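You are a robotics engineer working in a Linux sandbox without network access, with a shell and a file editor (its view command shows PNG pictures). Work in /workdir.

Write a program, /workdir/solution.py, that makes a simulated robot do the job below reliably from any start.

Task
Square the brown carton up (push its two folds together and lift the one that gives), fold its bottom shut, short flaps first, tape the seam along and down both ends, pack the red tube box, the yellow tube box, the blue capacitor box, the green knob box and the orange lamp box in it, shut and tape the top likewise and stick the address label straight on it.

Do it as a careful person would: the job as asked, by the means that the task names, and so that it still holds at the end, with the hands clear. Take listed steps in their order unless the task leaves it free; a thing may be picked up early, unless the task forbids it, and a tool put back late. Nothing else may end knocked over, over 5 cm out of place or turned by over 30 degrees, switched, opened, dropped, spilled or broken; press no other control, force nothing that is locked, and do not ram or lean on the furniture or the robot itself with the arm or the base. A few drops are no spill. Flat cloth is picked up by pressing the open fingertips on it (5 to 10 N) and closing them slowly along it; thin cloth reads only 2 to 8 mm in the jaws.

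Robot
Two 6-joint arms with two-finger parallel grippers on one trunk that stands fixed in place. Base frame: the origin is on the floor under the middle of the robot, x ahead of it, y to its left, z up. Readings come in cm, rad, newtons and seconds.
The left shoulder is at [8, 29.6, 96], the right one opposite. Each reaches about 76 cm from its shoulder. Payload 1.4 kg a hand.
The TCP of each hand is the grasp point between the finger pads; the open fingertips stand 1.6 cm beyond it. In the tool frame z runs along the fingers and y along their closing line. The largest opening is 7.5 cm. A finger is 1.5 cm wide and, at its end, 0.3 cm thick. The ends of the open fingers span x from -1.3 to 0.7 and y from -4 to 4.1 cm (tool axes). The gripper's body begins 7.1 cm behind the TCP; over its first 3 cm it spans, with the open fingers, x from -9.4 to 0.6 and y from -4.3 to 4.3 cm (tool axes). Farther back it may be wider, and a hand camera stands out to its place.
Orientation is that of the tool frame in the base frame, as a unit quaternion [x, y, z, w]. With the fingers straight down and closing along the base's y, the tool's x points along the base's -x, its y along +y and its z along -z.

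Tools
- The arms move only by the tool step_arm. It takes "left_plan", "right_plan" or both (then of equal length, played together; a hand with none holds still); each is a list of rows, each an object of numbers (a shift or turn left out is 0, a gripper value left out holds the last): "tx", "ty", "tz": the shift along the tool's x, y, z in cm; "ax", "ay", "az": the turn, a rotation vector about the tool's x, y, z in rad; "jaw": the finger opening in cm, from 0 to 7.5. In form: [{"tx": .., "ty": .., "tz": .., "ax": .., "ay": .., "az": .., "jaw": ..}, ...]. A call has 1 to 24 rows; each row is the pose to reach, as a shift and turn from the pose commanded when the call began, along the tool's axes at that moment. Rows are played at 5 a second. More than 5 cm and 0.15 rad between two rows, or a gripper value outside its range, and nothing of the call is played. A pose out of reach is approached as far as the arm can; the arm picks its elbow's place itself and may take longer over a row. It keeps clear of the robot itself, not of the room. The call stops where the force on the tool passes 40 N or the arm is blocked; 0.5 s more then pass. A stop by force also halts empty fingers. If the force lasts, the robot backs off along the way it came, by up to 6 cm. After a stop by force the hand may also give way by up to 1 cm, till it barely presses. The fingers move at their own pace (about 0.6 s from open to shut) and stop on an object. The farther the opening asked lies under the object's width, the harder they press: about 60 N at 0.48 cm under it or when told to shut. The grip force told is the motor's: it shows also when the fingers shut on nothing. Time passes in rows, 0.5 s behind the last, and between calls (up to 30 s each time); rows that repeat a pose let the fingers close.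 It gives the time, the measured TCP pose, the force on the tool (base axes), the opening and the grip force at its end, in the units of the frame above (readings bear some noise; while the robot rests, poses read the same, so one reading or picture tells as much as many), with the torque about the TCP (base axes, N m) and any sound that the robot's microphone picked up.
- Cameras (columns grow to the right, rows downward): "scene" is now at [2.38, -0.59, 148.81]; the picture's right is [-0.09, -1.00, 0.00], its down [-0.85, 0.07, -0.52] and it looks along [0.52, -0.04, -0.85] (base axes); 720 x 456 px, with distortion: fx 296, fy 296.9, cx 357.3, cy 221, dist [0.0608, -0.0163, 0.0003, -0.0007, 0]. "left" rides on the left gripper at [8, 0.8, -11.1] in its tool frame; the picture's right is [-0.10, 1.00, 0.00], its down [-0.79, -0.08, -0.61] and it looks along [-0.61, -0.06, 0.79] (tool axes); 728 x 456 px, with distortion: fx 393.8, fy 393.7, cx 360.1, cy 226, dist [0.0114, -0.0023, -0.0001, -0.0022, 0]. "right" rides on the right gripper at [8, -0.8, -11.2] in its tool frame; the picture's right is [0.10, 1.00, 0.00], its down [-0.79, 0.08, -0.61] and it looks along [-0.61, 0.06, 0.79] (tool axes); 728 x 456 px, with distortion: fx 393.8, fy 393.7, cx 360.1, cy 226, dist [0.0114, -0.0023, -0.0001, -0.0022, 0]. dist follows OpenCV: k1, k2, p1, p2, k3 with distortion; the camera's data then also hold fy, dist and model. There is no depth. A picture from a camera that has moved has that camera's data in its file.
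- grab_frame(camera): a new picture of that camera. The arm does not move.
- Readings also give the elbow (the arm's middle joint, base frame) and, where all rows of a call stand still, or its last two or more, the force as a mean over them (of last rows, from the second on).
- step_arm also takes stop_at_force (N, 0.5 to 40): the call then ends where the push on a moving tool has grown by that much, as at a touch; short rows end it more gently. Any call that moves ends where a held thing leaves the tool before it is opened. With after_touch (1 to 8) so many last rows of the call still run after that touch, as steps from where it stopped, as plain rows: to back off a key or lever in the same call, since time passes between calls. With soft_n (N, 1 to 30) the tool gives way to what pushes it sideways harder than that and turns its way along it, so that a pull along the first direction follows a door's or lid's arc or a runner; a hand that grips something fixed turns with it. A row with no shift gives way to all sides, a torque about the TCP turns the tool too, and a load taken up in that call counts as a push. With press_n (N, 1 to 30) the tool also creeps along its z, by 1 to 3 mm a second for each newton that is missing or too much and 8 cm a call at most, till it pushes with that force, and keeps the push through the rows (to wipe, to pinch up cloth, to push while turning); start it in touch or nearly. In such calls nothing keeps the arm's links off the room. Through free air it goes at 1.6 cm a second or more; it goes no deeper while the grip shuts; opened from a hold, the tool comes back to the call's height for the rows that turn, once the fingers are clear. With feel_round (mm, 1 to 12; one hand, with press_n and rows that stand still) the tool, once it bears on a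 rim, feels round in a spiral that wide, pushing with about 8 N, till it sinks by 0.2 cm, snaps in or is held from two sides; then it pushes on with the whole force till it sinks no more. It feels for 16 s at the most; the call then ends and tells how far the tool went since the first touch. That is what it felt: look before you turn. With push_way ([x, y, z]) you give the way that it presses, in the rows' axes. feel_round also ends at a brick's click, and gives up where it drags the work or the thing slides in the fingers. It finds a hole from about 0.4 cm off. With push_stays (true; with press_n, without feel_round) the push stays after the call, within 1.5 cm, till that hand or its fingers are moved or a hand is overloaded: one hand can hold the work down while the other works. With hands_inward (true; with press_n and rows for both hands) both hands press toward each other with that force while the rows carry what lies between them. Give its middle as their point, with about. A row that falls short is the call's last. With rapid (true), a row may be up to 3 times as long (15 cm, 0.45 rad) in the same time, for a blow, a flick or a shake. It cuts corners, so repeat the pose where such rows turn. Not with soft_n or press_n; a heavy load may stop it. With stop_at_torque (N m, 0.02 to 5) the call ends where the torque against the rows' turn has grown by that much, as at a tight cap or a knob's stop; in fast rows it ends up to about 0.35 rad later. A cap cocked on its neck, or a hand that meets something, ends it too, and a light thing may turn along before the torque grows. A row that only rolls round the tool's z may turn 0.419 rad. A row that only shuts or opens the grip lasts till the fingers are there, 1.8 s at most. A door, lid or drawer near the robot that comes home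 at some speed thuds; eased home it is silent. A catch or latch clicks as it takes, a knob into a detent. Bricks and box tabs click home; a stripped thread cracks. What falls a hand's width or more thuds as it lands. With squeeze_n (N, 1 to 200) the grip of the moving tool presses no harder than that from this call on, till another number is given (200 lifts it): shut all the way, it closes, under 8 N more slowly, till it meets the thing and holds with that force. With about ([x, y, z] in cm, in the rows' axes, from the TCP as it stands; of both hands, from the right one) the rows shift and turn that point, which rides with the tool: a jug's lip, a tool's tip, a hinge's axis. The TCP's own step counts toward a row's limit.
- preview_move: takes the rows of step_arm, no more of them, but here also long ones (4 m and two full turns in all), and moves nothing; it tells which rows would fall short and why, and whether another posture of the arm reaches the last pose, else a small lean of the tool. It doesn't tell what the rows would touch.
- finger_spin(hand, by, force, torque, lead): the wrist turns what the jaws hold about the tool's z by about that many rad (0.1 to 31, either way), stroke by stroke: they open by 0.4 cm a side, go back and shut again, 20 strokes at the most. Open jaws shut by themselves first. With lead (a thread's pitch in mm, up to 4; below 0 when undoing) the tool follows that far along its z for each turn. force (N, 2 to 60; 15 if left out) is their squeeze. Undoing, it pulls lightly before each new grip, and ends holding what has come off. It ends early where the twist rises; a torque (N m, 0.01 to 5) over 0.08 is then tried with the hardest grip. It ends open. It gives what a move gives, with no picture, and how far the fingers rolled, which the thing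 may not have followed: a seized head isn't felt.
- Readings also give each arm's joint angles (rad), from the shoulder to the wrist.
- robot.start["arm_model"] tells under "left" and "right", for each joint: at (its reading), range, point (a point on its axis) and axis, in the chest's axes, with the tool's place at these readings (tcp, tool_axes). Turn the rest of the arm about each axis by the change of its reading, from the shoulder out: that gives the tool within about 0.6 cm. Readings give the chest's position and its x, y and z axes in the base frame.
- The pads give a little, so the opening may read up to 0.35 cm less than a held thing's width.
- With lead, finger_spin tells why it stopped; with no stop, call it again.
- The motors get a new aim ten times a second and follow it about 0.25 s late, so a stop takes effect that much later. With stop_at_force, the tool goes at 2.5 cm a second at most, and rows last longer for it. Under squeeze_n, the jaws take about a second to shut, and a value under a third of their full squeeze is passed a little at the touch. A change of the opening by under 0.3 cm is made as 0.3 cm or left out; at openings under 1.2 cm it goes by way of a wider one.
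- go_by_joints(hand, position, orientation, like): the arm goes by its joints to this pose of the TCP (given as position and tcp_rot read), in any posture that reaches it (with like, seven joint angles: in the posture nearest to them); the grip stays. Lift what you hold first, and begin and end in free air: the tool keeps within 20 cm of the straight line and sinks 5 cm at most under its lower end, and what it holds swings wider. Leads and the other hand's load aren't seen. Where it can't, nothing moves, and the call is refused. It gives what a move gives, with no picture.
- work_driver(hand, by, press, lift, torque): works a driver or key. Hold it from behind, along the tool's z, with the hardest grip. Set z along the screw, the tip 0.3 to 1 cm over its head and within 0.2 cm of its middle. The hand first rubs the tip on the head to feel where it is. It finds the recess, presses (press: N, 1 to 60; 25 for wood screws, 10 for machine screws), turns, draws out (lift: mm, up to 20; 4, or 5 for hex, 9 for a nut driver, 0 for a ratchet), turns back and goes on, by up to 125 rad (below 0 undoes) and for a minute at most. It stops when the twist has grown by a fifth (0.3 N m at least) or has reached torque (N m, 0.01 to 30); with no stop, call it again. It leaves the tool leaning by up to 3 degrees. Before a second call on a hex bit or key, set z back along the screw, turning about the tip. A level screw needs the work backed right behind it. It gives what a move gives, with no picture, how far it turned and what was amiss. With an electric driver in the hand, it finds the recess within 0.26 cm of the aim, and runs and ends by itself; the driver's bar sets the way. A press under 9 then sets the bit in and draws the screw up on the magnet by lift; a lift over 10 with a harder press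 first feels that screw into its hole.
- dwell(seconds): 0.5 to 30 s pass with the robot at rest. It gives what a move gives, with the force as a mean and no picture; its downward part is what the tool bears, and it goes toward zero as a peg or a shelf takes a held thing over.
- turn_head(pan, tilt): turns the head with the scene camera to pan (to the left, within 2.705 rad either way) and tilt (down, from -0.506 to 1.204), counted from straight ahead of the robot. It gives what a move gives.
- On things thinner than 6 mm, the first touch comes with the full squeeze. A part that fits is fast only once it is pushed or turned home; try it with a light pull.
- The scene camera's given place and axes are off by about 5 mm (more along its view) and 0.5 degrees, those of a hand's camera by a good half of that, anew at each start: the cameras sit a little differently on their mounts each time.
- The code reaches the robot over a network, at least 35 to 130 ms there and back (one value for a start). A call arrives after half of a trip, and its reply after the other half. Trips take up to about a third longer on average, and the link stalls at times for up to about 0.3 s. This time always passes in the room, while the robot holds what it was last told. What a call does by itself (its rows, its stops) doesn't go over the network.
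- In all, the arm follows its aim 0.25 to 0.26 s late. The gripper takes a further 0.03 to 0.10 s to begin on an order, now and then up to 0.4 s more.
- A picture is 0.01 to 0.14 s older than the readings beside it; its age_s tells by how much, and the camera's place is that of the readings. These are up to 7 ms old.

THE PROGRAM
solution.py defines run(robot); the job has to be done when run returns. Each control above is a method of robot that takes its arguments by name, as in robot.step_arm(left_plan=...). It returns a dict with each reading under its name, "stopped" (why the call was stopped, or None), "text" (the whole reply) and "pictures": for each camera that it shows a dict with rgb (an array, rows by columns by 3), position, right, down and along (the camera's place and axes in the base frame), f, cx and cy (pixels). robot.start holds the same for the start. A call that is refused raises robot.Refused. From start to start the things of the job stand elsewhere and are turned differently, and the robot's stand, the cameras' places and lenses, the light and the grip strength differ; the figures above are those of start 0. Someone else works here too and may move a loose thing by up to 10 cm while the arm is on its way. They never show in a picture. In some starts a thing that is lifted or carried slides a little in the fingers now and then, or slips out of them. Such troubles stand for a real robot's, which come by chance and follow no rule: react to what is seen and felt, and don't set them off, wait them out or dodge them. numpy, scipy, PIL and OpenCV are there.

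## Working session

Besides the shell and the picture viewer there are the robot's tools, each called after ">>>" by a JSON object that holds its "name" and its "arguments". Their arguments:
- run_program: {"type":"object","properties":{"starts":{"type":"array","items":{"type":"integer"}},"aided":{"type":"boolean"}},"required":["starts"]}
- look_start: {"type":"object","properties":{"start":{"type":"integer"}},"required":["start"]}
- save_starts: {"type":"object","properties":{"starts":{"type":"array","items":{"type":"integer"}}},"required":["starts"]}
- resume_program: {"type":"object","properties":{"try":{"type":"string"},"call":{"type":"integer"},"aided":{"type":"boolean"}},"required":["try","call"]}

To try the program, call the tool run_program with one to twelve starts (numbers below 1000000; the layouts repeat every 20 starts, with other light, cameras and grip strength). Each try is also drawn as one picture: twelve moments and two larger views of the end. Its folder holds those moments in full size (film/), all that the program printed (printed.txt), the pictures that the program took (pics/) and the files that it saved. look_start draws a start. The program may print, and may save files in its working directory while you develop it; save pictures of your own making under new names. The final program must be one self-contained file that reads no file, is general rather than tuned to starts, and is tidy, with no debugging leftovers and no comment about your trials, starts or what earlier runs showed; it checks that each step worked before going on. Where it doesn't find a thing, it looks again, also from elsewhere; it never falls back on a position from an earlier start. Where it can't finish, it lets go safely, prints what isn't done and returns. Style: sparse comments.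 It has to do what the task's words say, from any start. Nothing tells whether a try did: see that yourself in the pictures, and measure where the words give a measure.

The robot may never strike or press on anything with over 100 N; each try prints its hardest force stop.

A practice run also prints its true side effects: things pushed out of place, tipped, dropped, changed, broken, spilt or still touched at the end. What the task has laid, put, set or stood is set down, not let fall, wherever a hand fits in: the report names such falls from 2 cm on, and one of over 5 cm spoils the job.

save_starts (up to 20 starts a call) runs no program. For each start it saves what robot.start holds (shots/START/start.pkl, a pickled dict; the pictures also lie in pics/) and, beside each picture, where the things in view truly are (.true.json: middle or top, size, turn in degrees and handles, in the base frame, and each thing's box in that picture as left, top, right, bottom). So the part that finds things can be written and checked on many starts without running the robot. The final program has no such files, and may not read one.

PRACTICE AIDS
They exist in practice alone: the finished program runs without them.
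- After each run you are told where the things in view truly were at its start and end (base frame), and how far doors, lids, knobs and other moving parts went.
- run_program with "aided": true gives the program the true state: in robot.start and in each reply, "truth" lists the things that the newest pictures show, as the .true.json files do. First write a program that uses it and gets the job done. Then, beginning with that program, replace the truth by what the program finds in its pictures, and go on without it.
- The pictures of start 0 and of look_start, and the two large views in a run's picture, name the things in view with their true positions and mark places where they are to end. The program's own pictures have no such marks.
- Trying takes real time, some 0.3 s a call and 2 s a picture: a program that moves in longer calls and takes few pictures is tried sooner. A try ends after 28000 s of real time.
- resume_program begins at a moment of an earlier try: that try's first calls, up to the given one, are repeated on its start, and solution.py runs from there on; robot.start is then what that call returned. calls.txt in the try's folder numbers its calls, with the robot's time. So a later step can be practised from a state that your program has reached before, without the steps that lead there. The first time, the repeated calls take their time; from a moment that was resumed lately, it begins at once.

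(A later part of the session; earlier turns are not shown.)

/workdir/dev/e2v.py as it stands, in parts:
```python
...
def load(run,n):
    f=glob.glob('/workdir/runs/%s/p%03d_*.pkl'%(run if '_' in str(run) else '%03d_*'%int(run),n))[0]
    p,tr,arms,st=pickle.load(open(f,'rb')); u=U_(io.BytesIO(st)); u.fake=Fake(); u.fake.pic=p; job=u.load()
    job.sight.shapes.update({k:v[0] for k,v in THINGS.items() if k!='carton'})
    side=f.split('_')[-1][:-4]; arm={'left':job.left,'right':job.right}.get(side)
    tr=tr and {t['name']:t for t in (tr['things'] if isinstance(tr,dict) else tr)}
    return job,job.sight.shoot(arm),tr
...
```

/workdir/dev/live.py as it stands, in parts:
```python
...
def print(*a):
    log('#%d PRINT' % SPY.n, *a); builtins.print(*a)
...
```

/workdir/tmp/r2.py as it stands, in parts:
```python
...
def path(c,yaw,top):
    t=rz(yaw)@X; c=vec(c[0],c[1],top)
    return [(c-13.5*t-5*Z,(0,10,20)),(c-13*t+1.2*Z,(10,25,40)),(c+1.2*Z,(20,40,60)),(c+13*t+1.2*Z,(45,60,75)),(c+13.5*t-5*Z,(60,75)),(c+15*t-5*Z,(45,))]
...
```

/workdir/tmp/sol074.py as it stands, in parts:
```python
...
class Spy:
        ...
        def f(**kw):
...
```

>>> {"name": "run_program", "arguments": {"starts": [307,308,311,300,302,305,309,312,313,317,318,319]}}

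```text
start 307: the program ran to its end; ended at 2311 s after 886 calls; force stops 0; side effects: none; picture: runs/084_start307/film.png
truly, at the start (base frame, cm): brown carton middle [39.8, -6.1, 74.2], turned -4.0 degrees; red tube box middle [52.2, 20.3, 76.0], turned -85.0 degrees; brown carton inside top [39.5, -10.6, 82.8], turned -4.0 degrees; yellow tube box middle [39.6, 21.1, 76.0], turned -142.0 degrees; blue capacitor box middle [51.1, 12.8, 75.5], turned -87.0 degrees; green knob box middle [36.3, 35.8, 75.6], turned 76.0 degrees; orange lamp box middle [40.1, -27.8, 75.5], turned 156.0 degrees; address label middle [62.3, 16.4, 81.5], turned -95.0 degrees; brown carton left wall middle [36.3, -5.9, 74.9], turned to 2.0 degrees (shut 90.0, open 0.0); brown carton left bottom flap middle [35.6, -14.8, 74.9], turned to 0.0 degrees (shut 90.0, open 0.0); brown carton front bottom flap middle [39.1, -15.5, 74.2], turned to 0.0 degrees (shut 90.0, open 0.0); brown carton left top flap middle [37.0, 3.1, 74.9], turned to 0.0 degrees (shut 90.0, open 0.0); brown carton front top flap middle [40.5, 3.2, 74.2], turned to 0.0 degrees (shut 90.0, open 0.0); brown carton back wall middle [56.8, -7.4, 75.2], turned to 178.0 degrees (shut 90.0, open 0.0); brown carton back bottom flap middle [56.0, -16.8, 75.2], turned to 0.0 degrees (shut 90.0, open 0.0); brown carton back top flap middle [57.5, 1.9, 75.2], turned to 0.0 degrees (shut 90.0, open 0.0)
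truly, at the end (base frame, cm): green knob box middle [37.4, -6.2, 80.3], turned -164.0 degrees; address label middle [38.3, -10.7, 84.5], turned -165.0 degrees; brown carton right top flap middle [43.7, -17.6, 83.9], turned to 89.8 degrees (shut 90.0, open 0.0); brown carton back top flap middle [37.7, -11.3, 84.3], turned to 90.1 degrees (shut 90.0, open 0.0); brown carton right wall middle [44.9, -21.7, 79.2], turned to 87.8 degrees (shut 90.0, open 0.0); brown carton front top flap middle [45.9, -8.5, 84.3], turned to 90.1 degrees (shut 90.0, open 0.0); brown carton back wall middle [33.5, -12.4, 79.2], turned to 92.2 degrees (shut 90.0, open 0.0); brown carton left top flap middle [39.9, -2.3, 83.9], turned to 89.8 degrees (shut 90.0, open 0.0)
truly, parts that move: brown carton left wall turns from 90 (shut) to 0 (open) degrees: 2 at the start, 2 to 135 on the way, 87.8 at the end; brown carton left bottom flap turns from 90 (shut) to 0 (open) degrees: 0 at the start, 0 to 119.2 on the way, 89.7 at the end; brown carton front bottom flap turns from 90 (shut) to 0 (open) degrees: 0 at the start, 0 to 90.3 on the way, 90.2 at the end; brown carton left top flap turns from 90 (shut) to 0 (open) degrees: 0 at the start, 0 to 102.9 on the way, 89.8 at the end; brown carton front top flap turns from 90 (shut) to 0 (open) degrees: 0 at the start, -6.5 to 90.3 on the way, 90.1 at the end; brown carton back wall turns from 90 (shut) to 0 (open) degrees: 178 at the start, 45 to 178 on the way, 92.2 at the end; brown carton back bottom flap turns from 90 (shut) to 0 (open) degrees: 0 at the start, 0 to 90.3 on the way, 90 at the end; brown carton back top flap turns from 90 (shut) to 0 (open) degrees: 0 at the start, -0.9 to 90.3 on the way, 90.1 at the end
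Done.

start 308: the program ran to its end; ended at 2399 s after 923 calls; force stops 0; side effects: none; picture: runs/084_start308/film.png
truly, at the start (base frame, cm): brown carton middle [27.7, -4.7, 74.2], turned -96.0 degrees; red tube box middle [19.4, 22.0, 76.0], turned -164.0 degrees; brown carton inside top [23.3, -4.2, 82.8], turned -96.0 degrees; yellow tube box middle [40.4, 16.0, 76.0], turned -150.0 degrees; blue capacitor box middle [47.4, -2.1, 75.5], turned 1.0 degrees; green knob box middle [40.2, 27.1, 75.6], turned -119.0 degrees; orange lamp box middle [22.1, -46.2, 75.5], turned -176.0 degrees; address label middle [52.5, 18.1, 81.5], turned -98.0 degrees; brown carton back wall middle [25.9, -21.6, 75.2], turned to 178.0 degrees (shut 90.0, open 0.0); brown carton back top flap middle [35.3, -22.6, 75.2], turned to 0.0 degrees (shut 90.0, open 0.0); brown carton front top flap middle [37.0, -5.7, 74.2], turned to 0.0 degrees (shut 90.0, open 0.0); brown carton left wall middle [28.1, -1.2, 74.9], turned to 2.0 degrees (shut 90.0, open 0.0); brown carton left top flap middle [37.0, -2.1, 74.9], turned to 0.0 degrees (shut 90.0, open 0.0); brown carton back bottom flap middle [16.6, -20.6, 75.2], turned to 0.0 degrees (shut 90.0, open 0.0); brown carton front bottom flap middle [18.4, -3.7, 74.2], turned to 0.0 degrees (shut 90.0, open 0.0); brown carton left bottom flap middle [19.1, -0.3, 74.9], turned to 0.0 degrees (shut 90.0, open 0.0)
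truly, at the end (base frame, cm): green knob box middle [35.8, -2.7, 80.3], turned 22.0 degrees; address label middle [37.9, -7.2, 84.5], turned -159.0 degrees; roll of packing paper middle [54.0, 33.8, 89.0], turned -90.0 degrees; brown carton right top flap middle [43.5, -13.6, 83.9], turned to 89.9 degrees (shut 90.0, open 0.0); brown carton back top flap middle [36.8, -7.8, 84.3], turned to 90.1 degrees (shut 90.0, open 0.0); brown carton front top flap middle [44.9, -4.6, 84.3], turned to 90.1 degrees (shut 90.0, open 0.0); brown carton back wall middle [32.7, -9.3, 79.2], turned to 90.7 degrees (shut 90.0, open 0.0)
truly, parts that move: brown carton back wall turns from 90 (shut) to 0 (open) degrees: 178 at the start, 45 to 178 on the way, 90.7 at the end; brown carton back top flap turns from 90 (shut) to 0 (open) degrees: 0 at the start, -2.9 to 90.3 on the way, 90.1 at the end; brown carton front top flap turns from 90 (shut) to 0 (open) degrees: 0 at the start, -5.6 to 90.3 on the way, 90.1 at the end; brown carton left wall turns from 90 (shut) to 0 (open) degrees: 2 at the start, 2 to 135 on the way, 89.3 at the end; brown carton left top flap turns from 90 (shut) to 0 (open) degrees: 0 at the start, 0 to 102.9 on the way, 90 at the end; brown carton back bottom flap turns from 90 (shut) to 0 (open) degrees: 0 at the start, 0 to 90.3 on the way, 90 at the end; brown carton front bottom flap turns from 90 (shut) to 0 (open) degrees: 0 at the start, 0 to 90.3 on the way, 90.2 at the end; brown carton left bottom flap turns from 90 (shut) to 0 (open) degrees: 0 at the start, 0 to 119.5 on the way, 89.7 at the end
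Trying again: an arm would meet the robot
Done.

start 311: the program ran to its end; ended at 2307 s after 890 calls; force stops 0; side effects: none; picture: runs/084_start311/film.png
truly, at the start (base frame, cm): brown carton middle [44.1, 3.9, 74.2], turned -89.0 degrees; red tube box middle [44.9, 25.2, 76.0], turned -99.0 degrees; brown carton inside top [39.6, 3.8, 82.8], turned -89.0 degrees; yellow tube box middle [37.7, 38.9, 76.0], turned -160.0 degrees; blue capacitor box middle [48.9, 35.4, 75.5], turned -172.0 degrees; green knob box middle [60.5, 25.9, 75.6], turned -89.0 degrees; orange lamp box middle [44.5, -36.5, 75.5], turned 166.0 degrees; address label middle [69.3, 27.9, 81.5], turned -92.0 degrees; brown carton right bottom flap middle [35.6, -16.9, 74.5], turned to -0.0 degrees (shut 90.0, open 0.0); red tape gun middle [53.4, -38.3, 76.9], turned 10.0 degrees; brown carton back bottom flap middle [35.1, -13.4, 75.2], turned to 0.0 degrees (shut 90.0, open 0.0); brown carton left bottom flap middle [35.0, 7.2, 74.9], turned to 0.0 degrees (shut 90.0, open 0.0); brown carton back wall middle [44.5, -13.1, 75.2], turned to 178.0 degrees (shut 90.0, open 0.0); brown carton left wall middle [44.0, 7.4, 74.9], turned to 2.0 degrees (shut 90.0, open 0.0); brown carton front bottom flap middle [34.7, 3.6, 74.2], turned to 0.0 degrees (shut 90.0, open 0.0); brown carton back top flap middle [53.9, -12.9, 75.2], turned to 0.0 degrees (shut 90.0, open 0.0)
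truly, at the end (base frame, cm): green knob box middle [35.9, 1.6, 80.3], turned 19.0 degrees; address label middle [38.2, -4.0, 84.5], turned -161.0 degrees; brown carton right top flap middle [43.4, -10.5, 83.9], turned to 89.9 degrees (shut 90.0, open 0.0); brown carton back top flap middle [37.0, -4.5, 84.3], turned to 90.1 degrees (shut 90.0, open 0.0); brown carton right wall middle [44.8, -14.5, 79.2], turned to 88.8 degrees (shut 90.0, open 0.0); brown carton front top flap middle [45.2, -1.4, 84.3], turned to 90.1 degrees (shut 90.0, open 0.0); brown carton back wall middle [32.9, -5.8, 79.2], turned to 91.2 degrees (shut 90.0, open 0.0); red tape gun middle [53.0, -38.5, 76.9], turned 9.0 degrees; brown carton left top flap middle [38.7, 4.6, 83.9], turned to 89.9 degrees (shut 90.0, open 0.0)
truly, parts that move: brown carton right bottom flap turns from 90 (shut) to 0 (open) degrees: -0 at the start, -0 to 117.7 on the way, 89.7 at the end; brown carton back bottom flap turns from 90 (shut) to 0 (open) degrees: 0 at the start, 0 to 90.3 on the way, 90 at the end; brown carton left bottom flap turns from 90 (shut) to 0 (open) degrees: 0 at the start, 0 to 119.1 on the way, 89.7 at the end; brown carton back wall turns from 90 (shut) to 0 (open) degrees: 178 at the start, 45 to 178 on the way, 91.2 at the end; brown carton left wall turns from 90 (shut) to 0 (open) degrees: 2 at the start, 2 to 135 on the way, 88.8 at the end; brown carton front bottom flap turns from 90 (shut) to 0 (open) degrees: 0 at the start, -1.5 to 90.3 on the way, 90 at the end; brown carton back top flap turns from 90 (shut) to 0 (open) degrees: 0 at the start, -3.8 to 90.3 on the way, 90.1 at the end; brown carton left top flap turns from 90 (shut) to 0 (open) degrees: 0 at the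 start, -0.8 to 101.7 on the way, 89.9 at the end
Trying again: stopped in row 1 (right hand): the arm was blocked; the commanded pose is now the measured one
Done.

start 300: the program ran to its end; ended at 2251 s after 891 calls; force stops 0; side effects: none; picture: runs/084_start300/film.png
truly, at the start (base frame, cm): brown carton middle [46.7, -2.5, 74.2], turned -66.0 degrees; red tube box middle [38.9, 17.9, 76.0], turned -174.0 degrees; brown carton inside top [42.6, -4.3, 82.8], turned -66.0 degrees; yellow tube box middle [38.3, 37.1, 76.0], turned 0.0 degrees; blue capacitor box middle [66.4, 3.7, 75.5], turned -73.0 degrees; green knob box middle [52.2, 28.8, 75.6], turned -81.0 degrees; orange lamp box middle [32.9, -35.1, 75.5], turned -4.0 degrees; address label middle [66.3, 22.7, 81.5], turned -113.0 degrees; brown carton left bottom flap middle [37.1, -2.9, 74.9], turned to 0.0 degrees (shut 90.0, open 0.0); brown carton front bottom flap middle [38.1, -6.2, 74.2], turned to 0.0 degrees (shut 90.0, open 0.0); brown carton left wall middle [45.3, 0.7, 74.9], turned to 2.0 degrees (shut 90.0, open 0.0); brown carton back bottom flap middle [45.0, -21.8, 75.2], turned to 0.0 degrees (shut 90.0, open 0.0); brown carton left top flap middle [53.6, 4.4, 74.9], turned to 0.0 degrees (shut 90.0, open 0.0); brown carton back wall middle [53.6, -18.0, 75.2], turned to 178.0 degrees (shut 90.0, open 0.0); brown carton front top flap middle [55.3, 1.3, 74.2], turned to 0.0 degrees (shut 90.0, open 0.0); brown carton back top flap middle [62.1, -14.3, 75.2], turned to 0.0 degrees (shut 90.0, open 0.0)
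truly, at the end (base frame, cm): green knob box middle [35.5, 2.6, 80.3], turned 17.0 degrees; address label middle [36.9, -3.3, 84.5], turned -163.0 degrees; brown carton right top flap middle [42.8, -9.9, 83.9], turned to 89.9 degrees (shut 90.0, open 0.0); brown carton back top flap middle [36.6, -3.9, 84.3], turned to 90.1 degrees (shut 90.0, open 0.0); brown carton left top flap middle [38.5, 5.2, 83.9], turned to 89.9 degrees (shut 90.0, open 0.0); brown carton right wall middle [44.2, -14.0, 79.2], turned to 87.8 degrees (shut 90.0, open 0.0)
truly, parts that move: brown carton left bottom flap turns from 90 (shut) to 0 (open) degrees: 0 at the start, 0 to 119.1 on the way, 89.7 at the end; brown carton front bottom flap turns from 90 (shut) to 0 (open) degrees: 0 at the start, -0.1 to 90.3 on the way, 90.2 at the end; brown carton left wall turns from 90 (shut) to 0 (open) degrees: 2 at the start, 2 to 135 on the way, 87.8 at the end; brown carton back bottom flap turns from 90 (shut) to 0 (open) degrees: 0 at the start, 0 to 90.3 on the way, 90 at the end; brown carton left top flap turns from 90 (shut) to 0 (open) degrees: 0 at the start, 0 to 100.1 on the way, 89.9 at the end; brown carton back wall turns from 90 (shut) to 0 (open) degrees: 178 at the start, 45 to 178 on the way, 92.2 at the end; brown carton front top flap turns from 90 (shut) to 0 (open) degrees: 0 at the start, -6.1 to 90.3 on the way, 90.1 at the end; brown carton back top flap turns from 90 (shut) to 0 (open) degrees: 0 at the start, -1.1 to 90.3 on the way, 90.1 at the end
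Trying again: the fingers missed the green box
Done.

start 302: the program ran to its end; ended at 2354 s after 893 calls; force stops 0; side effects: none; picture: runs/084_start302/film.png
truly, at the start (base frame, cm): brown carton middle [46.0, -6.7, 74.2], turned -81.0 degrees; red tube box middle [45.2, 11.1, 76.0], turned -90.0 degrees; brown carton inside top [41.6, -7.4, 82.8], turned -81.0 degrees; yellow tube box middle [40.9, 19.6, 76.0], turned -120.0 degrees; blue capacitor box middle [56.6, 12.5, 75.5], turned 115.0 degrees; green knob box middle [54.1, 26.8, 75.6], turned -38.0 degrees; orange lamp box middle [41.5, -45.8, 75.5], turned -160.0 degrees; address label middle [75.3, 12.4, 81.5], turned -79.0 degrees; brown carton back bottom flap middle [39.2, -24.9, 75.2], turned to 0.0 degrees (shut 90.0, open 0.0); brown carton front bottom flap middle [36.7, -8.1, 74.2], turned to 0.0 degrees (shut 90.0, open 0.0); brown carton back wall middle [48.5, -23.5, 75.2], turned to 178.0 degrees (shut 90.0, open 0.0); brown carton left bottom flap middle [36.6, -4.6, 74.9], turned to 0.0 degrees (shut 90.0, open 0.0); brown carton left wall middle [45.5, -3.2, 74.9], turned to 2.0 degrees (shut 90.0, open 0.0); brown carton back top flap middle [57.8, -22.1, 75.2], turned to 0.0 degrees (shut 90.0, open 0.0); brown carton front top flap middle [55.3, -5.3, 74.2], turned to 0.0 degrees (shut 90.0, open 0.0); brown carton left top flap middle [54.3, -1.9, 74.9], turned to 0.0 degrees (shut 90.0, open 0.0)
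truly, at the end (base frame, cm): green knob box middle [36.1, 1.5, 80.3], turned 17.0 degrees; address label middle [36.8, -3.4, 84.5], turned -162.0 degrees; brown carton right top flap middle [43.1, -9.7, 83.9], turned to 89.9 degrees (shut 90.0, open 0.0); brown carton back top flap middle [36.8, -3.8, 84.3], turned to 90.1 degrees (shut 90.0, open 0.0); brown carton left top flap middle [38.6, 5.4, 83.9], turned to 89.9 degrees (shut 90.0, open 0.0)
truly, parts that move: brown carton back bottom flap turns from 90 (shut) to 0 (open) degrees: 0 at the start, 0 to 90.3 on the way, 90 at the end; brown carton front bottom flap turns from 90 (shut) to 0 (open) degrees: 0 at the start, -0.8 to 90.3 on the way, 90.2 at the end; brown carton back wall turns from 90 (shut) to 0 (open) degrees: 178 at the start, 45 to 178 on the way, 92.1 at the end; brown carton left bottom flap turns from 90 (shut) to 0 (open) degrees: 0 at the start, 0 to 117.8 on the way, 89.8 at the end; brown carton left wall turns from 90 (shut) to 0 (open) degrees: 2 at the start, 2 to 135 on the way, 87.9 at the end; brown carton back top flap turns from 90 (shut) to 0 (open) degrees: 0 at the start, -2.2 to 90.3 on the way, 90.1 at the end; brown carton front top flap turns from 90 (shut) to 0 (open) degrees: 0 at the start, -0.9 to 90.3 on the way, 90.1 at the end; brown carton left top flap turns from 90 (shut) to 0 (open) degrees: 0 at the start, 0 to 102.8 on the way, 89.9 at the end
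Trying again: the fingers missed the green box
Trying again: a long flap does not fold
Done.

start 305: the program ran to its end; ended at 2332 s after 912 calls; force stops 0; side effects: none; picture: runs/084_start305/film.png
truly, at the start (base frame, cm): brown carton middle [42.5, -5.5, 74.2], turned -101.0 degrees; red tube box middle [44.7, 11.7, 76.0], turned -92.0 degrees; brown carton inside top [38.1, -4.6, 82.8], turned -101.0 degrees; yellow tube box middle [35.1, 29.2, 76.0], turned 103.0 degrees; blue capacitor box middle [63.8, 2.7, 75.5], turned -81.0 degrees; green knob box middle [48.4, 18.5, 75.6], turned -82.0 degrees; orange lamp box middle [39.8, -39.3, 75.5], turned 164.0 degrees; address label middle [61.7, 16.5, 81.5], turned -75.0 degrees; brown carton left bottom flap middle [34.4, -0.3, 74.9], turned to 0.0 degrees (shut 90.0, open 0.0); brown carton front bottom flap middle [33.3, -3.7, 74.2], turned to 0.0 degrees (shut 90.0, open 0.0); brown carton left wall middle [43.2, -2.1, 74.9], turned to 2.0 degrees (shut 90.0, open 0.0); red tape gun middle [48.4, -48.3, 76.9], turned 10.0 degrees; brown carton right bottom flap middle [29.7, -23.9, 74.5], turned to -0.0 degrees (shut 90.0, open 0.0); brown carton right wall middle [38.5, -25.6, 74.5], turned to 2.0 degrees (shut 90.0, open 0.0); brown carton back bottom flap middle [30.0, -20.3, 75.2], turned to 0.0 degrees (shut 90.0, open 0.0); brown carton back wall middle [39.2, -22.2, 75.2], turned to 178.0 degrees (shut 90.0, open 0.0)
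truly, at the end (base frame, cm): brown carton middle [52.8, -12.2, 79.2], turned -74.0 degrees; green knob box middle [40.5, -12.1, 80.3], turned 16.0 degrees; address label middle [40.4, -16.4, 84.5], turned -165.0 degrees; brown carton right top flap middle [46.5, -22.5, 83.9], turned to 89.9 degrees (shut 90.0, open 0.0); brown carton back top flap middle [40.4, -16.4, 84.3], turned to 90.1 degrees (shut 90.0, open 0.0); brown carton front top flap middle [48.7, -13.4, 84.3], turned to 90.1 degrees (shut 90.0, open 0.0); brown carton back wall middle [36.3, -17.5, 79.2], turned to 92.2 degrees (shut 90.0, open 0.0); brown carton right wall middle [47.8, -26.6, 79.2], turned to 87.8 degrees (shut 90.0, open 0.0); brown carton left top flap middle [42.6, -7.3, 83.9], turned to 89.9 degrees (shut 90.0, open 0.0); roll of packing paper middle [69.0, 33.8, 89.0], turned -90.0 degrees
truly, parts that move: brown carton left bottom flap turns from 90 (shut) to 0 (open) degrees: 0 at the start, 0 to 118.4 on the way, 89.7 at the end; brown carton front bottom flap turns from 90 (shut) to 0 (open) degrees: 0 at the start, -0.6 to 90.3 on the way, 90.1 at the end; brown carton left wall turns from 90 (shut) to 0 (open) degrees: 2 at the start, 2 to 135 on the way, 87.8 at the end; brown carton right bottom flap turns from 90 (shut) to 0 (open) degrees: -0 at the start, -0 to 120.9 on the way, 89.7 at the end; brown carton right wall turns from 90 (shut) to 0 (open) degrees: 2 at the start, 2 to 90.5 on the way, 87.8 at the end; brown carton back bottom flap turns from 90 (shut) to 0 (open) degrees: 0 at the start, 0 to 90.3 on the way, 90 at the end; brown carton back wall turns from 90 (shut) to 0 (open) degrees: 178 at the start, 45 to 178 on the way, 92.2 at the end; brown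 carton right top flap turns from 90 (shut) to 0 (open) degrees: -0 at the start, -0 to 117.4 on the way, 89.9 at the end
Trying again: stopped in row 1 (left hand): the held thing left the tool; the commanded pose is now the measured one
Trying again: stopped in row 8 (right hand): the held thing left the tool; the commanded pose is now the measured one
Done.

start 309: the program ran to its end; ended at 2208 s after 875 calls; force stops 1, the hardest at 45 N; side effects: none; picture: runs/084_start309/film.png
truly, at the start (base frame, cm): brown carton middle [44.0, -0.7, 74.2], turned -81.0 degrees; red tube box middle [38.7, 35.5, 76.0], turned -96.0 degrees; brown carton inside top [39.6, -1.3, 82.8], turned -81.0 degrees; yellow tube box middle [37.4, 23.4, 76.0], turned -35.0 degrees; blue capacitor box middle [58.9, 16.3, 75.5], turned 76.0 degrees; green knob box middle [51.2, 34.8, 75.6], turned -71.0 degrees; orange lamp box middle [41.0, -36.7, 75.5], turned -180.0 degrees; address label middle [69.5, 18.6, 81.5], turned -98.0 degrees; brown carton front bottom flap middle [34.7, -2.1, 74.2], turned to 0.0 degrees (shut 90.0, open 0.0); brown carton left bottom flap middle [34.5, 1.5, 74.9], turned to 0.0 degrees (shut 90.0, open 0.0); brown carton back bottom flap middle [37.3, -18.9, 75.2], turned to 0.0 degrees (shut 90.0, open 0.0); brown carton left wall middle [43.4, 2.8, 74.9], turned to 2.0 degrees (shut 90.0, open 0.0); brown carton back wall middle [46.5, -17.5, 75.2], turned to 178.0 degrees (shut 90.0, open 0.0); brown carton left top flap middle [52.3, 4.2, 74.9], turned to 0.0 degrees (shut 90.0, open 0.0); brown carton front top flap middle [53.2, 0.8, 74.2], turned to 0.0 degrees (shut 90.0, open 0.0); brown carton back top flap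 middle [55.8, -16.0, 75.2], turned to 0.0 degrees (shut 90.0, open 0.0)
truly, at the end (base frame, cm): green knob box middle [36.4, 1.4, 80.3], turned 20.0 degrees; address label middle [38.3, -4.0, 84.5], turned -161.0 degrees; brown carton right top flap middle [43.5, -10.0, 83.9], turned to 89.9 degrees (shut 90.0, open 0.0); brown carton back top flap middle [37.2, -4.1, 84.3], turned to 90.1 degrees (shut 90.0, open 0.0); brown carton left top flap middle [39.0, 5.0, 83.9], turned to 89.9 degrees (shut 90.0, open 0.0)
truly, parts that move: brown carton front bottom flap turns from 90 (shut) to 0 (open) degrees: 0 at the start, -0.2 to 90.3 on the way, 90.2 at the end; brown carton left bottom flap turns from 90 (shut) to 0 (open) degrees: 0 at the start, 0 to 117.5 on the way, 89.7 at the end; brown carton back bottom flap turns from 90 (shut) to 0 (open) degrees: 0 at the start, 0 to 90.3 on the way, 90 at the end; brown carton left wall turns from 90 (shut) to 0 (open) degrees: 2 at the start, 2 to 135 on the way, 87.8 at the end; brown carton back wall turns from 90 (shut) to 0 (open) degrees: 178 at the start, 45 to 178 on the way, 92.2 at the end; brown carton left top flap turns from 90 (shut) to 0 (open) degrees: 0 at the start, 0 to 102.7 on the way, 89.9 at the end; brown carton front top flap turns from 90 (shut) to 0 (open) degrees: 0 at the start, -5.4 to 90.3 on the way, 90.1 at the end; brown carton back top flap turns from 90 (shut) to 0 (open) degrees: 0 at the start, -0.7 to 90.3 on the way, 90.1 at the end
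Trying again: stopped in row 1 (left hand): the force on the tool passed its limit at 45 N (the readings are from after the stop); the commanded pose is now the measured one
Done.

start 312: the program ran to its end; ended at 2248 s after 875 calls; force stops 0; side effects: none; picture: runs/084_start312/film.png
truly, at the start (base frame, cm): brown carton middle [44.0, -5.7, 74.2], turned -90.0 degrees; red tube box middle [30.8, 22.3, 76.0], turned -169.0 degrees; brown carton inside top [39.5, -5.7, 82.8], turned -90.0 degrees; yellow tube box middle [40.3, 26.8, 76.0], turned 24.0 degrees; blue capacitor box middle [48.5, 13.0, 75.5], turned -57.0 degrees; green knob box middle [53.4, 29.7, 75.6], turned 155.0 degrees; orange lamp box middle [33.5, -41.7, 75.5], turned -170.0 degrees; address label middle [63.5, 15.8, 81.5], turned -90.0 degrees; brown carton right bottom flap middle [35.0, -26.2, 74.5], turned to -0.0 degrees (shut 90.0, open 0.0); red tape gun middle [48.4, -48.3, 76.9], turned 10.0 degrees; brown carton back bottom flap middle [34.6, -22.7, 75.2], turned to 0.0 degrees (shut 90.0, open 0.0); brown carton left bottom flap middle [35.0, -2.2, 74.9], turned to 0.0 degrees (shut 90.0, open 0.0); brown carton right wall middle [44.0, -26.2, 74.5], turned to 2.0 degrees (shut 90.0, open 0.0); brown carton left wall middle [44.0, -2.2, 74.9], turned to 2.0 degrees (shut 90.0, open 0.0); brown carton back wall middle [44.0, -22.7, 75.2], turned to 178.0 degrees (shut 90.0, open 0.0); brown carton front bottom flap middle [34.6, -5.7, 74.2], turned to 0.0 degrees (shut 90.0, open 0.0)
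truly, at the end (base frame, cm): green knob box middle [39.4, -8.0, 80.3], turned -164.0 degrees; address label middle [40.0, -11.7, 84.5], turned -165.0 degrees; brown carton right top flap middle [45.7, -18.8, 83.9], turned to 89.9 degrees (shut 90.0, open 0.0); brown carton back top flap middle [39.6, -12.7, 84.3], turned to 90.1 degrees (shut 90.0, open 0.0); brown carton front top flap middle [47.8, -9.7, 84.3], turned to 90.1 degrees (shut 90.0, open 0.0); brown carton right wall middle [47.0, -22.9, 79.2], turned to 87.9 degrees (shut 90.0, open 0.0); brown carton back wall middle [35.4, -13.8, 79.2], turned to 92.1 degrees (shut 90.0, open 0.0); brown carton left top flap middle [41.7, -3.6, 83.9], turned to 89.9 degrees (shut 90.0, open 0.0)
truly, parts that move: brown carton right bottom flap turns from 90 (shut) to 0 (open) degrees: -0 at the start, -0 to 121 on the way, 89.8 at the end; brown carton back bottom flap turns from 90 (shut) to 0 (open) degrees: 0 at the start, 0 to 90.3 on the way, 90 at the end; brown carton left bottom flap turns from 90 (shut) to 0 (open) degrees: 0 at the start, 0 to 117.3 on the way, 89.8 at the end; brown carton right wall turns from 90 (shut) to 0 (open) degrees: 2 at the start, 2 to 88.9 on the way, 87.9 at the end; brown carton left wall turns from 90 (shut) to 0 (open) degrees: 2 at the start, 2 to 135 on the way, 87.9 at the end; brown carton back wall turns from 90 (shut) to 0 (open) degrees: 178 at the start, 45 to 178 on the way, 92.1 at the end; brown carton front bottom flap turns from 90 (shut) to 0 (open) degrees: 0 at the start, 0 to 90.3 on the way, 90.2 at the end; brown carton right top flap turns from 90 (shut) to 0 (open) degrees: -0 at the start, -0 to 99.1 on the way, 89.9 at the end
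Trying again: the fingers missed the blue box
Done.

start 313: the program ran to its end; ended at 2146 s after 825 calls; force stops 0; side effects: none; picture: runs/084_start313/film.png
truly, at the start (base frame, cm): brown carton middle [37.8, -2.9, 74.2], turned -84.0 degrees; red tube box middle [30.0, 17.6, 76.0], turned 88.0 degrees; brown carton inside top [33.3, -3.4, 82.8], turned -84.0 degrees; yellow tube box middle [35.9, 30.7, 76.0], turned -95.0 degrees; blue capacitor box middle [31.1, 38.9, 75.5], turned -30.0 degrees; green knob box middle [48.5, 19.4, 75.6], turned 7.0 degrees; orange lamp box middle [27.5, -36.8, 75.5], turned -152.0 degrees; address label middle [59.5, 25.1, 81.5], turned -115.0 degrees; red tape gun middle [43.4, -43.3, 76.9], turned 10.0 degrees; brown carton right bottom flap middle [31.0, -24.3, 74.5], turned to -0.0 degrees (shut 90.0, open 0.0); brown carton left wall middle [37.4, 0.6, 74.9], turned to 2.0 degrees (shut 90.0, open 0.0); brown carton back bottom flap middle [30.3, -20.8, 75.2], turned to 0.0 degrees (shut 90.0, open 0.0); brown carton left bottom flap middle [28.5, -0.4, 74.9], turned to 0.0 degrees (shut 90.0, open 0.0); brown carton right wall middle [40.0, -23.3, 74.5], turned to 2.0 degrees (shut 90.0, open 0.0); brown carton left top flap middle [46.3, 1.5, 74.9], turned to 0.0 degrees (shut 90.0, open 0.0); brown carton back wall middle [39.6, -19.8, 75.2], turned to 178.0 degrees (shut 90.0, open 0.0)
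truly, at the end (base frame, cm): green knob box middle [36.9, 0.2, 80.3], turned -161.0 degrees; address label middle [36.8, -3.7, 84.5], turned -164.0 degrees; roll of packing paper middle [64.0, 38.8, 89.0], turned -90.0 degrees; brown carton right top flap middle [43.3, -9.9, 83.9], turned to 89.8 degrees (shut 90.0, open 0.0); brown carton left top flap middle [39.0, 5.2, 83.9], turned to 89.8 degrees (shut 90.0, open 0.0); brown carton left wall middle [37.6, 9.3, 79.2], turned to 87.8 degrees (shut 90.0, open 0.0); brown carton back top flap middle [37.1, -3.9, 84.3], turned to 90.1 degrees (shut 90.0, open 0.0)
truly, parts that move: brown carton right bottom flap turns from 90 (shut) to 0 (open) degrees: -0 at the start, -0 to 118.5 on the way, 89.7 at the end; brown carton left wall turns from 90 (shut) to 0 (open) degrees: 2 at the start, 2 to 135 on the way, 87.8 at the end; brown carton back bottom flap turns from 90 (shut) to 0 (open) degrees: 0 at the start, 0 to 90.3 on the way, 90 at the end; brown carton left bottom flap turns from 90 (shut) to 0 (open) degrees: 0 at the start, 0 to 119.3 on the way, 89.7 at the end; brown carton right wall turns from 90 (shut) to 0 (open) degrees: 2 at the start, 2 to 135 on the way, 87.8 at the end; brown carton left top flap turns from 90 (shut) to 0 (open) degrees: 0 at the start, -0.2 to 100 on the way, 89.8 at the end; brown carton back wall turns from 90 (shut) to 0 (open) degrees: 178 at the start, 45 to 178 on the way, 92.2 at the end; brown carton back top flap turns from 90 (shut) to 0 (open) degrees: 0 at the start, -1.6 to 90.3 on the way, 90.1 at the end
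Done.

start 317: the program ran to its end; ended at 2427 s after 949 calls; force stops 0; side effects: none; picture: runs/084_start317/film.png
truly, at the start (base frame, cm): brown carton middle [47.6, -5.8, 74.2], turned -96.0 degrees; red tube box middle [43.7, 16.7, 76.0], turned -96.0 degrees; brown carton inside top [43.1, -5.3, 82.8], turned -96.0 degrees; yellow tube box middle [41.2, 25.8, 76.0], turned 115.0 degrees; blue capacitor box middle [68.1, 2.2, 75.5], turned 126.0 degrees; green knob box middle [57.1, 22.5, 75.6], turned -30.0 degrees; orange lamp box middle [39.5, -40.2, 75.5], turned -154.0 degrees; address label middle [66.6, 14.7, 81.5], turned -78.0 degrees; brown carton front bottom flap middle [38.2, -4.7, 74.2], turned to 0.0 degrees (shut 90.0, open 0.0); brown carton left bottom flap middle [39.0, -1.3, 74.9], turned to 0.0 degrees (shut 90.0, open 0.0); brown carton back bottom flap middle [36.3, -21.6, 75.2], turned to 0.0 degrees (shut 90.0, open 0.0); brown carton left wall middle [47.9, -2.3, 74.9], turned to 2.0 degrees (shut 90.0, open 0.0); brown carton back wall middle [45.7, -22.7, 75.2], turned to 178.0 degrees (shut 90.0, open 0.0); brown carton front top flap middle [56.9, -6.8, 74.2], turned to 0.0 degrees (shut 90.0, open 0.0); brown carton left top flap middle [56.9, -3.3, 74.9], turned to 0.0 degrees (shut 90.0, open 0.0); brown carton back top flap middle [55.0, -23.7, 75.2], turned to 0.0 degrees (shut 90.0, open 0.0)
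truly, at the end (base frame, cm): green knob box middle [47.1, -11.4, 80.3], turned 23.0 degrees; address label middle [43.3, -18.2, 84.5], turned -158.0 degrees; brown carton back top flap middle [42.6, -17.8, 84.3], turned to 90.1 degrees (shut 90.0, open 0.0); brown carton right top flap middle [50.0, -23.6, 83.9], turned to 89.9 degrees (shut 90.0, open 0.0); brown carton front top flap middle [50.9, -15.0, 84.3], turned to 90.1 degrees (shut 90.0, open 0.0); brown carton back wall middle [38.6, -19.5, 79.2], turned to 87.9 degrees (shut 90.0, open 0.0); brown carton left top flap middle [43.5, -9.2, 83.9], turned to 89.9 degrees (shut 90.0, open 0.0); brown carton right wall middle [51.5, -27.6, 79.2], turned to 92.1 degrees (shut 90.0, open 0.0)
truly, parts that move: brown carton front bottom flap turns from 90 (shut) to 0 (open) degrees: 0 at the start, 0 to 90.3 on the way, 90.2 at the end; brown carton left bottom flap turns from 90 (shut) to 0 (open) degrees: 0 at the start, 0 to 118.6 on the way, 89.7 at the end; brown carton back bottom flap turns from 90 (shut) to 0 (open) degrees: 0 at the start, 0 to 90.3 on the way, 90 at the end; brown carton left wall turns from 90 (shut) to 0 (open) degrees: 2 at the start, 2 to 135 on the way, 92.1 at the end; brown carton back wall turns from 90 (shut) to 0 (open) degrees: 178 at the start, 45 to 178 on the way, 87.9 at the end; brown carton front top flap turns from 90 (shut) to 0 (open) degrees: 0 at the start, -5.9 to 90.3 on the way, 90.1 at the end; brown carton left top flap turns from 90 (shut) to 0 (open) degrees: 0 at the start, 0 to 102.5 on the way, 89.9 at the end; brown carton back top flap turns from 90 (shut) to 0 (open) degrees: 0 at the start, -0.3 to 90.3 on the way, 90.1 at the end
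Trying again: stopped in row 19 (right hand): the held thing left the tool; the commanded pose is now the measured one
Done.

start 318: the program ran to its end; ended at 2282 s after 898 calls; force stops 0; side effects: none; picture: runs/084_start318/film.png
truly, at the start (base frame, cm): brown carton middle [49.3, 1.7, 74.2], turned -90.0 degrees; red tube box middle [34.5, 21.2, 76.0], turned 175.0 degrees; brown carton inside top [44.8, 1.7, 82.8], turned -90.0 degrees; yellow tube box middle [45.1, 29.9, 76.0], turned 66.0 degrees; blue capacitor box middle [69.2, 3.3, 75.5], turned -178.0 degrees; green knob box middle [44.0, 21.6, 75.6], turned 80.0 degrees; orange lamp box middle [38.5, -36.7, 75.5], turned -170.0 degrees; address label middle [68.5, 20.8, 81.5], turned -90.0 degrees; brown carton back bottom flap middle [39.9, -15.3, 75.2], turned to 0.0 degrees (shut 90.0, open 0.0); brown carton front bottom flap middle [39.9, 1.7, 74.2], turned to 0.0 degrees (shut 90.0, open 0.0); brown carton left bottom flap middle [40.3, 5.2, 74.9], turned to 0.0 degrees (shut 90.0, open 0.0); brown carton right bottom flap middle [40.3, -18.8, 74.5], turned to -0.0 degrees (shut 90.0, open 0.0); brown carton back wall middle [49.3, -15.3, 75.2], turned to 178.0 degrees (shut 90.0, open 0.0); brown carton left wall middle [49.3, 5.2, 74.9], turned to 2.0 degrees (shut 90.0, open 0.0); brown carton left top flap middle [58.3, 5.2, 74.9], turned to 0.0 degrees (shut 90.0, open 0.0); brown carton back top flap middle [58.7, -15.3, 75.2], turned to 0.0 degrees (shut 90.0, open 0.0)
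truly, at the end (base frame, cm): green knob box middle [35.6, 2.2, 80.3], turned -163.0 degrees; address label middle [37.2, -3.3, 84.5], turned -163.0 degrees; brown carton right top flap middle [42.7, -9.8, 83.9], turned to 89.9 degrees (shut 90.0, open 0.0); brown carton back top flap middle [36.5, -3.7, 84.3], turned to 90.2 degrees (shut 90.0, open 0.0); brown carton left top flap middle [38.5, 5.4, 83.9], turned to 89.9 degrees (shut 90.0, open 0.0)
truly, parts that move: brown carton back bottom flap turns from 90 (shut) to 0 (open) degrees: 0 at the start, 0 to 90.3 on the way, 90 at the end; brown carton front bottom flap turns from 90 (shut) to 0 (open) degrees: 0 at the start, -1 to 90.3 on the way, 90.2 at the end; brown carton left bottom flap turns from 90 (shut) to 0 (open) degrees: 0 at the start, 0 to 119 on the way, 89.7 at the end; brown carton right bottom flap turns from 90 (shut) to 0 (open) degrees: -0 at the start, -0 to 119.3 on the way, 89.7 at the end; brown carton back wall turns from 90 (shut) to 0 (open) degrees: 178 at the start, 45 to 178 on the way, 92.2 at the end; brown carton left wall turns from 90 (shut) to 0 (open) degrees: 2 at the start, 2 to 135 on the way, 87.8 at the end; brown carton left top flap turns from 90 (shut) to 0 (open) degrees: 0 at the start, 0 to 94.2 on the way, 89.9 at the end; brown carton back top flap turns from 90 (shut) to 0 (open) degrees: 0 at the start, -0.7 to 90.3 on the way, 90.2 at the end
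Trying again: stopped in row 8 (left hand): the held thing left the tool; the commanded pose is now the measured one
Done.

start 319: the program ran to its end; ended at 2228 s after 867 calls; force stops 0; side effects: none; picture: runs/084_start319/film.png
truly, at the start (base frame, cm): brown carton middle [51.4, 0.6, 74.2], turned -106.0 degrees; red tube box middle [40.7, 24.1, 76.0], turned -102.0 degrees; brown carton inside top [47.1, 1.9, 82.8], turned -106.0 degrees; yellow tube box middle [42.7, 33.8, 76.0], turned 138.0 degrees; blue capacitor box middle [54.5, 23.5, 75.5], turned 2.0 degrees; green knob box middle [56.0, 37.4, 75.6], turned -30.0 degrees; orange lamp box middle [39.3, -36.2, 75.5], turned -174.0 degrees; address label middle [68.3, 29.6, 81.5], turned -89.0 degrees; brown carton back bottom flap middle [37.7, -13.1, 75.2], turned to 0.0 degrees (shut 90.0, open 0.0); brown carton left bottom flap middle [43.7, 6.5, 74.9], turned to 0.0 degrees (shut 90.0, open 0.0); brown carton front bottom flap middle [42.4, 3.2, 74.2], turned to 0.0 degrees (shut 90.0, open 0.0); brown carton back wall middle [46.7, -15.7, 75.2], turned to 178.0 degrees (shut 90.0, open 0.0); brown carton left wall middle [52.4, 4.0, 74.9], turned to 2.0 degrees (shut 90.0, open 0.0); brown carton back top flap middle [55.7, -18.3, 75.2], turned to 0.0 degrees (shut 90.0, open 0.0); brown carton left top flap middle [61.0, 1.5, 74.9], turned to 0.0 degrees (shut 90.0, open 0.0); brown carton front top flap middle [60.4, -2.0, 74.2], turned to 0.0 degrees (shut 90.0, open 0.0)
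truly, at the end (base frame, cm): green knob box middle [35.4, 2.8, 80.3], turned 18.0 degrees; address label middle [37.3, -2.9, 84.5], turned -163.0 degrees; brown carton right top flap middle [42.6, -9.7, 83.9], turned to 89.9 degrees (shut 90.0, open 0.0); brown carton left top flap middle [38.4, 5.5, 83.9], turned to 89.9 degrees (shut 90.0, open 0.0); brown carton back top flap middle [36.4, -3.6, 84.3], turned to 90.1 degrees (shut 90.0, open 0.0); brown carton left wall middle [37.1, 9.6, 79.2], turned to 87.8 degrees (shut 90.0, open 0.0)
truly, parts that move: brown carton back bottom flap turns from 90 (shut) to 0 (open) degrees: 0 at the start, 0 to 90.3 on the way, 90 at the end; brown carton left bottom flap turns from 90 (shut) to 0 (open) degrees: 0 at the start, 0 to 119.6 on the way, 89.7 at the end; brown carton front bottom flap turns from 90 (shut) to 0 (open) degrees: 0 at the start, -2.3 to 90.3 on the way, 90.2 at the end; brown carton back wall turns from 90 (shut) to 0 (open) degrees: 178 at the start, 45 to 178 on the way, 92.2 at the end; brown carton left wall turns from 90 (shut) to 0 (open) degrees: 2 at the start, 2 to 135 on the way, 87.8 at the end; brown carton back top flap turns from 90 (shut) to 0 (open) degrees: 0 at the start, -1 to 90.3 on the way, 90.1 at the end; brown carton left top flap turns from 90 (shut) to 0 (open) degrees: 0 at the start, -0.1 to 99.9 on the way, 89.9 at the end; brown carton front top flap turns from 90 (shut) to 0 (open) degrees: 0 at the start, -0.2 to 90.3 on the way, 90.1 at the end
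Done.
```

```bash
cd /workdir; cmp solution.py old/final_084.py && echo same; ls runs/084_start307/film; ls runs/084_start307/pics | grep png | sort -n | tr '\n' ' '
```

```text
same
00_0s.png
01_111s.png
02_321s.png
03_540s.png
04_746s.png
05_1005s.png
06_1388s.png
07_1605s.png
08_1839s.png
09_1981s.png
10_2155s.png
11_2311s.png
000_left.png 000_right.png 000_scene.png 007_scene.png 012_left.png 016_left.png 019_left.png 023_left.png 027_left.png 031_left.png 039_right.png 043_right.png 046_right.png 050_right.png 054_right.png 058_right.png 068_right.png 093_left.png 101_scene.png 117_right.png 125_scene.png 139_left.png 147_scene.png 162_left.png 169_scene.png 182_left.png 190_scene.png 200_scene.png 221_scene.png 222_scene.png 246_scene.png 263_scene.png 279_scene.png 292_scene.png 302_scene.png 336_scene.png 342_right.png 352_right.png 379_right.png 382_scene.png 392_scene.png 403_scene.png 412_scene.png 423_scene.png 435_right.png 445_right.png 472_right.png 475_scene.png 487_scene.png 499_scene.png 514_scene.png 527_scene.png 531_left.png 552_left.png 574_left.png 595_left.png 619_right.png 639_scene.png 653_scene.png 666_scene.png 698_scene.png 704_right.png 714_right.png 740_right.png 743_scene.png 753_scene.png 764_scene.png 773_scene.png 786_scene.png 798_right.png 808_right.png 834_right.png 837_scene.png 843_right.png 861_scene.png 862_scene.png 863_scene.png 876_scene.png 890_scene.png 939_scene.png 
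```

View /workdir/runs/084_start309/film.png

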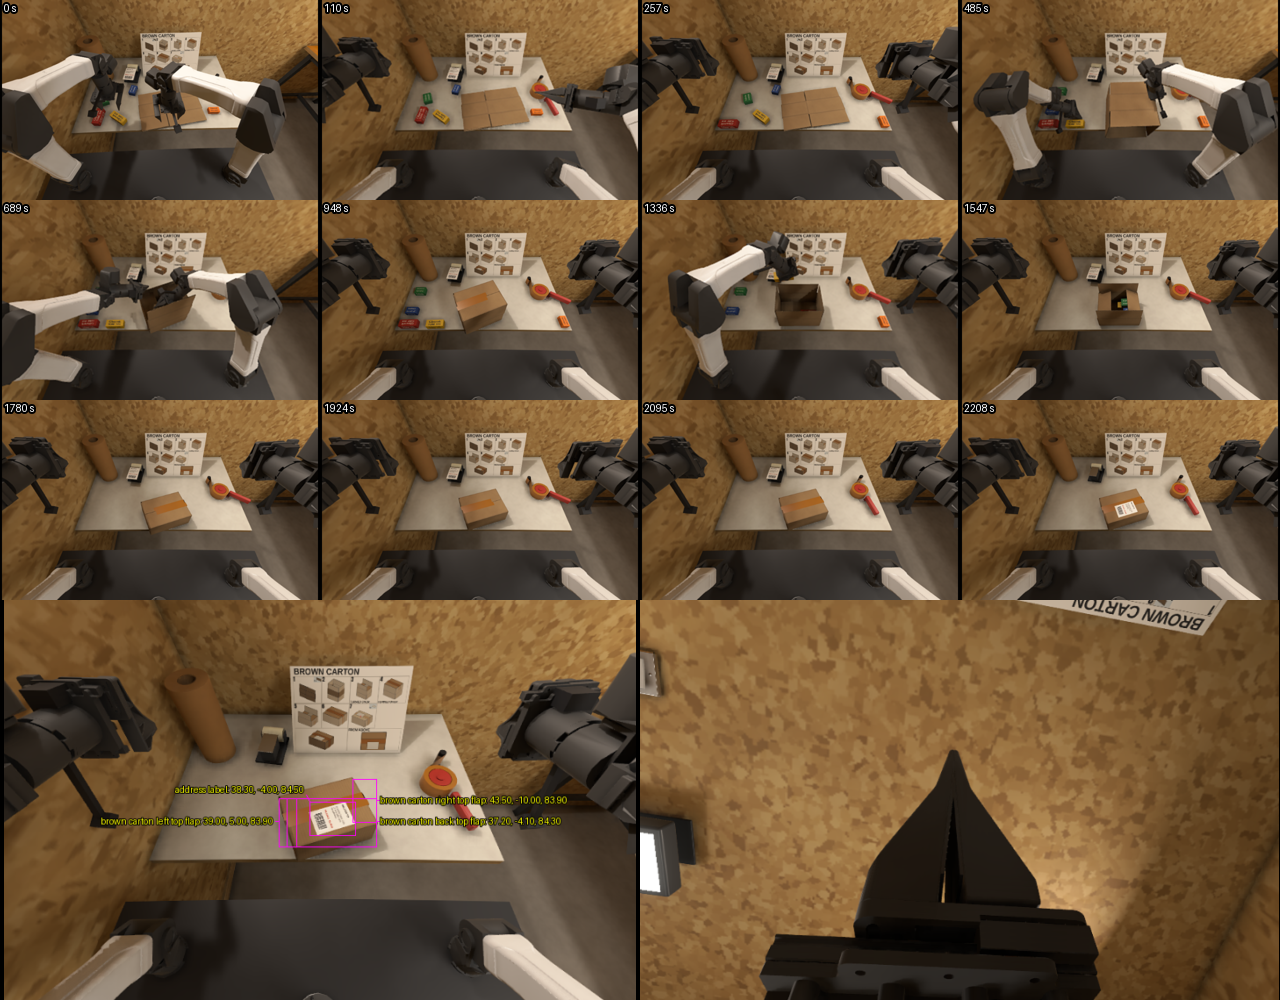

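```bash
cd /workdir; cat > tmp/ver.py <<'EOF'
import glob,os,sys,json,cv2,numpy as np
run=sys.argv[1]; rows=[]; rows2=[]
def crop(f,P,w,h,k):
    p=json.load(open(f[:-3]+'json')); im=cv2.imread(f)
    d=np.array(P)-p['position']; z=d@p['along']
    u,v=int(p['cx']+p['f']*(d@p['right'])/z),int(p['cy']+p['f']*(d@p['down'])/z)
    im=np.pad(im,((200,200),(200,200),(0,0)))[v+200-h//2:v+200+h//2,u+200-w//2:u+200+w//2]
    return cv2.resize(im,None,fx=k,fy=k,interpolation=cv2.INTER_CUBIC)
def gam(im): return (255*(im/255.)**0.75).astype(np.uint8)
for d in sorted(glob.glob(f'runs/{run}_start*')):
    P=sorted((int(os.path.basename(f).split('_')[0]),os.path.basename(f).split('_')[1][:-4],f) for f in glob.glob(d+'/pics/*.png'))
    ends=[k for k in range(2,len(P)-1) if P[k][1]=='right' and P[k-1][1]=='right' and P[k-2][1]=='right' and P[k+1][1]=='scene' and P[k+1][0]-P[k][0]<6 and P[k][0]>200]
    print(d[-3:],[P[k][0] for k in ends])
    ims=[gam(cv2.resize(cv2.imread(P[k][2])[0:330,110:620],None,fx=0.5,fy=0.5,interpolation=cv2.INTER_AREA)) for k in ends[:4]]
    cv2.putText(ims[0],d[-3:],(4,18),0,0.6,(255,255,255),2); rows.append(np.hstack(ims+[ims[0]*0]*(4-len(ims))))
    last=max(k for k in range(ends[1],ends[2]) if P[k][1]!='scene' and k<ends[2]-2)
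    ims=[crop(P[ends[1]+1][2],(40,-3,90),200,170,1),crop(P[last+1][2],(40,-1,86),200,170,1),crop(P[-1][2],(42,-8,82),200,170,1)]
    ims=[gam(i) for i in ims]; cv2.putText(ims[0],d[-3:],(4,18),0,0.6,(255,255,255),2); rows2.append(np.hstack(ims))
rows+=[rows[0]*0]*(len(rows)%2); rows2+=[rows2[0]*0]*(len(rows2)%2)
h=len(rows)//2
cv2.imwrite('tmp/v1.png',np.hstack([np.vstack(rows[:h]),np.vstack(rows[h:])]))
cv2.imwrite('tmp/v2.png',cv2.resize(np.hstack([np.vstack(rows2[:h]),np.vstack(rows2[h:])]),None,fx=1.4,fy=1.4,interpolation=cv2.INTER_CUBIC))
EOF
python3 tmp/ver.py 084
```

```text
300 [412, 503, 758, 852]
302 [396, 496, 761, 854]
305 [385, 498, 764, 859]
307 [379, 472, 740, 834]
308 [404, 497, 763, 868]
309 [391, 483, 741, 835]
311 [363, 455, 723, 854]
312 [367, 459, 727, 821]
313 [329, 423, 692, 786]
317 [386, 478, 801, 895]
318 [415, 506, 762, 856]
319 [375, 467, 733, 827]
```

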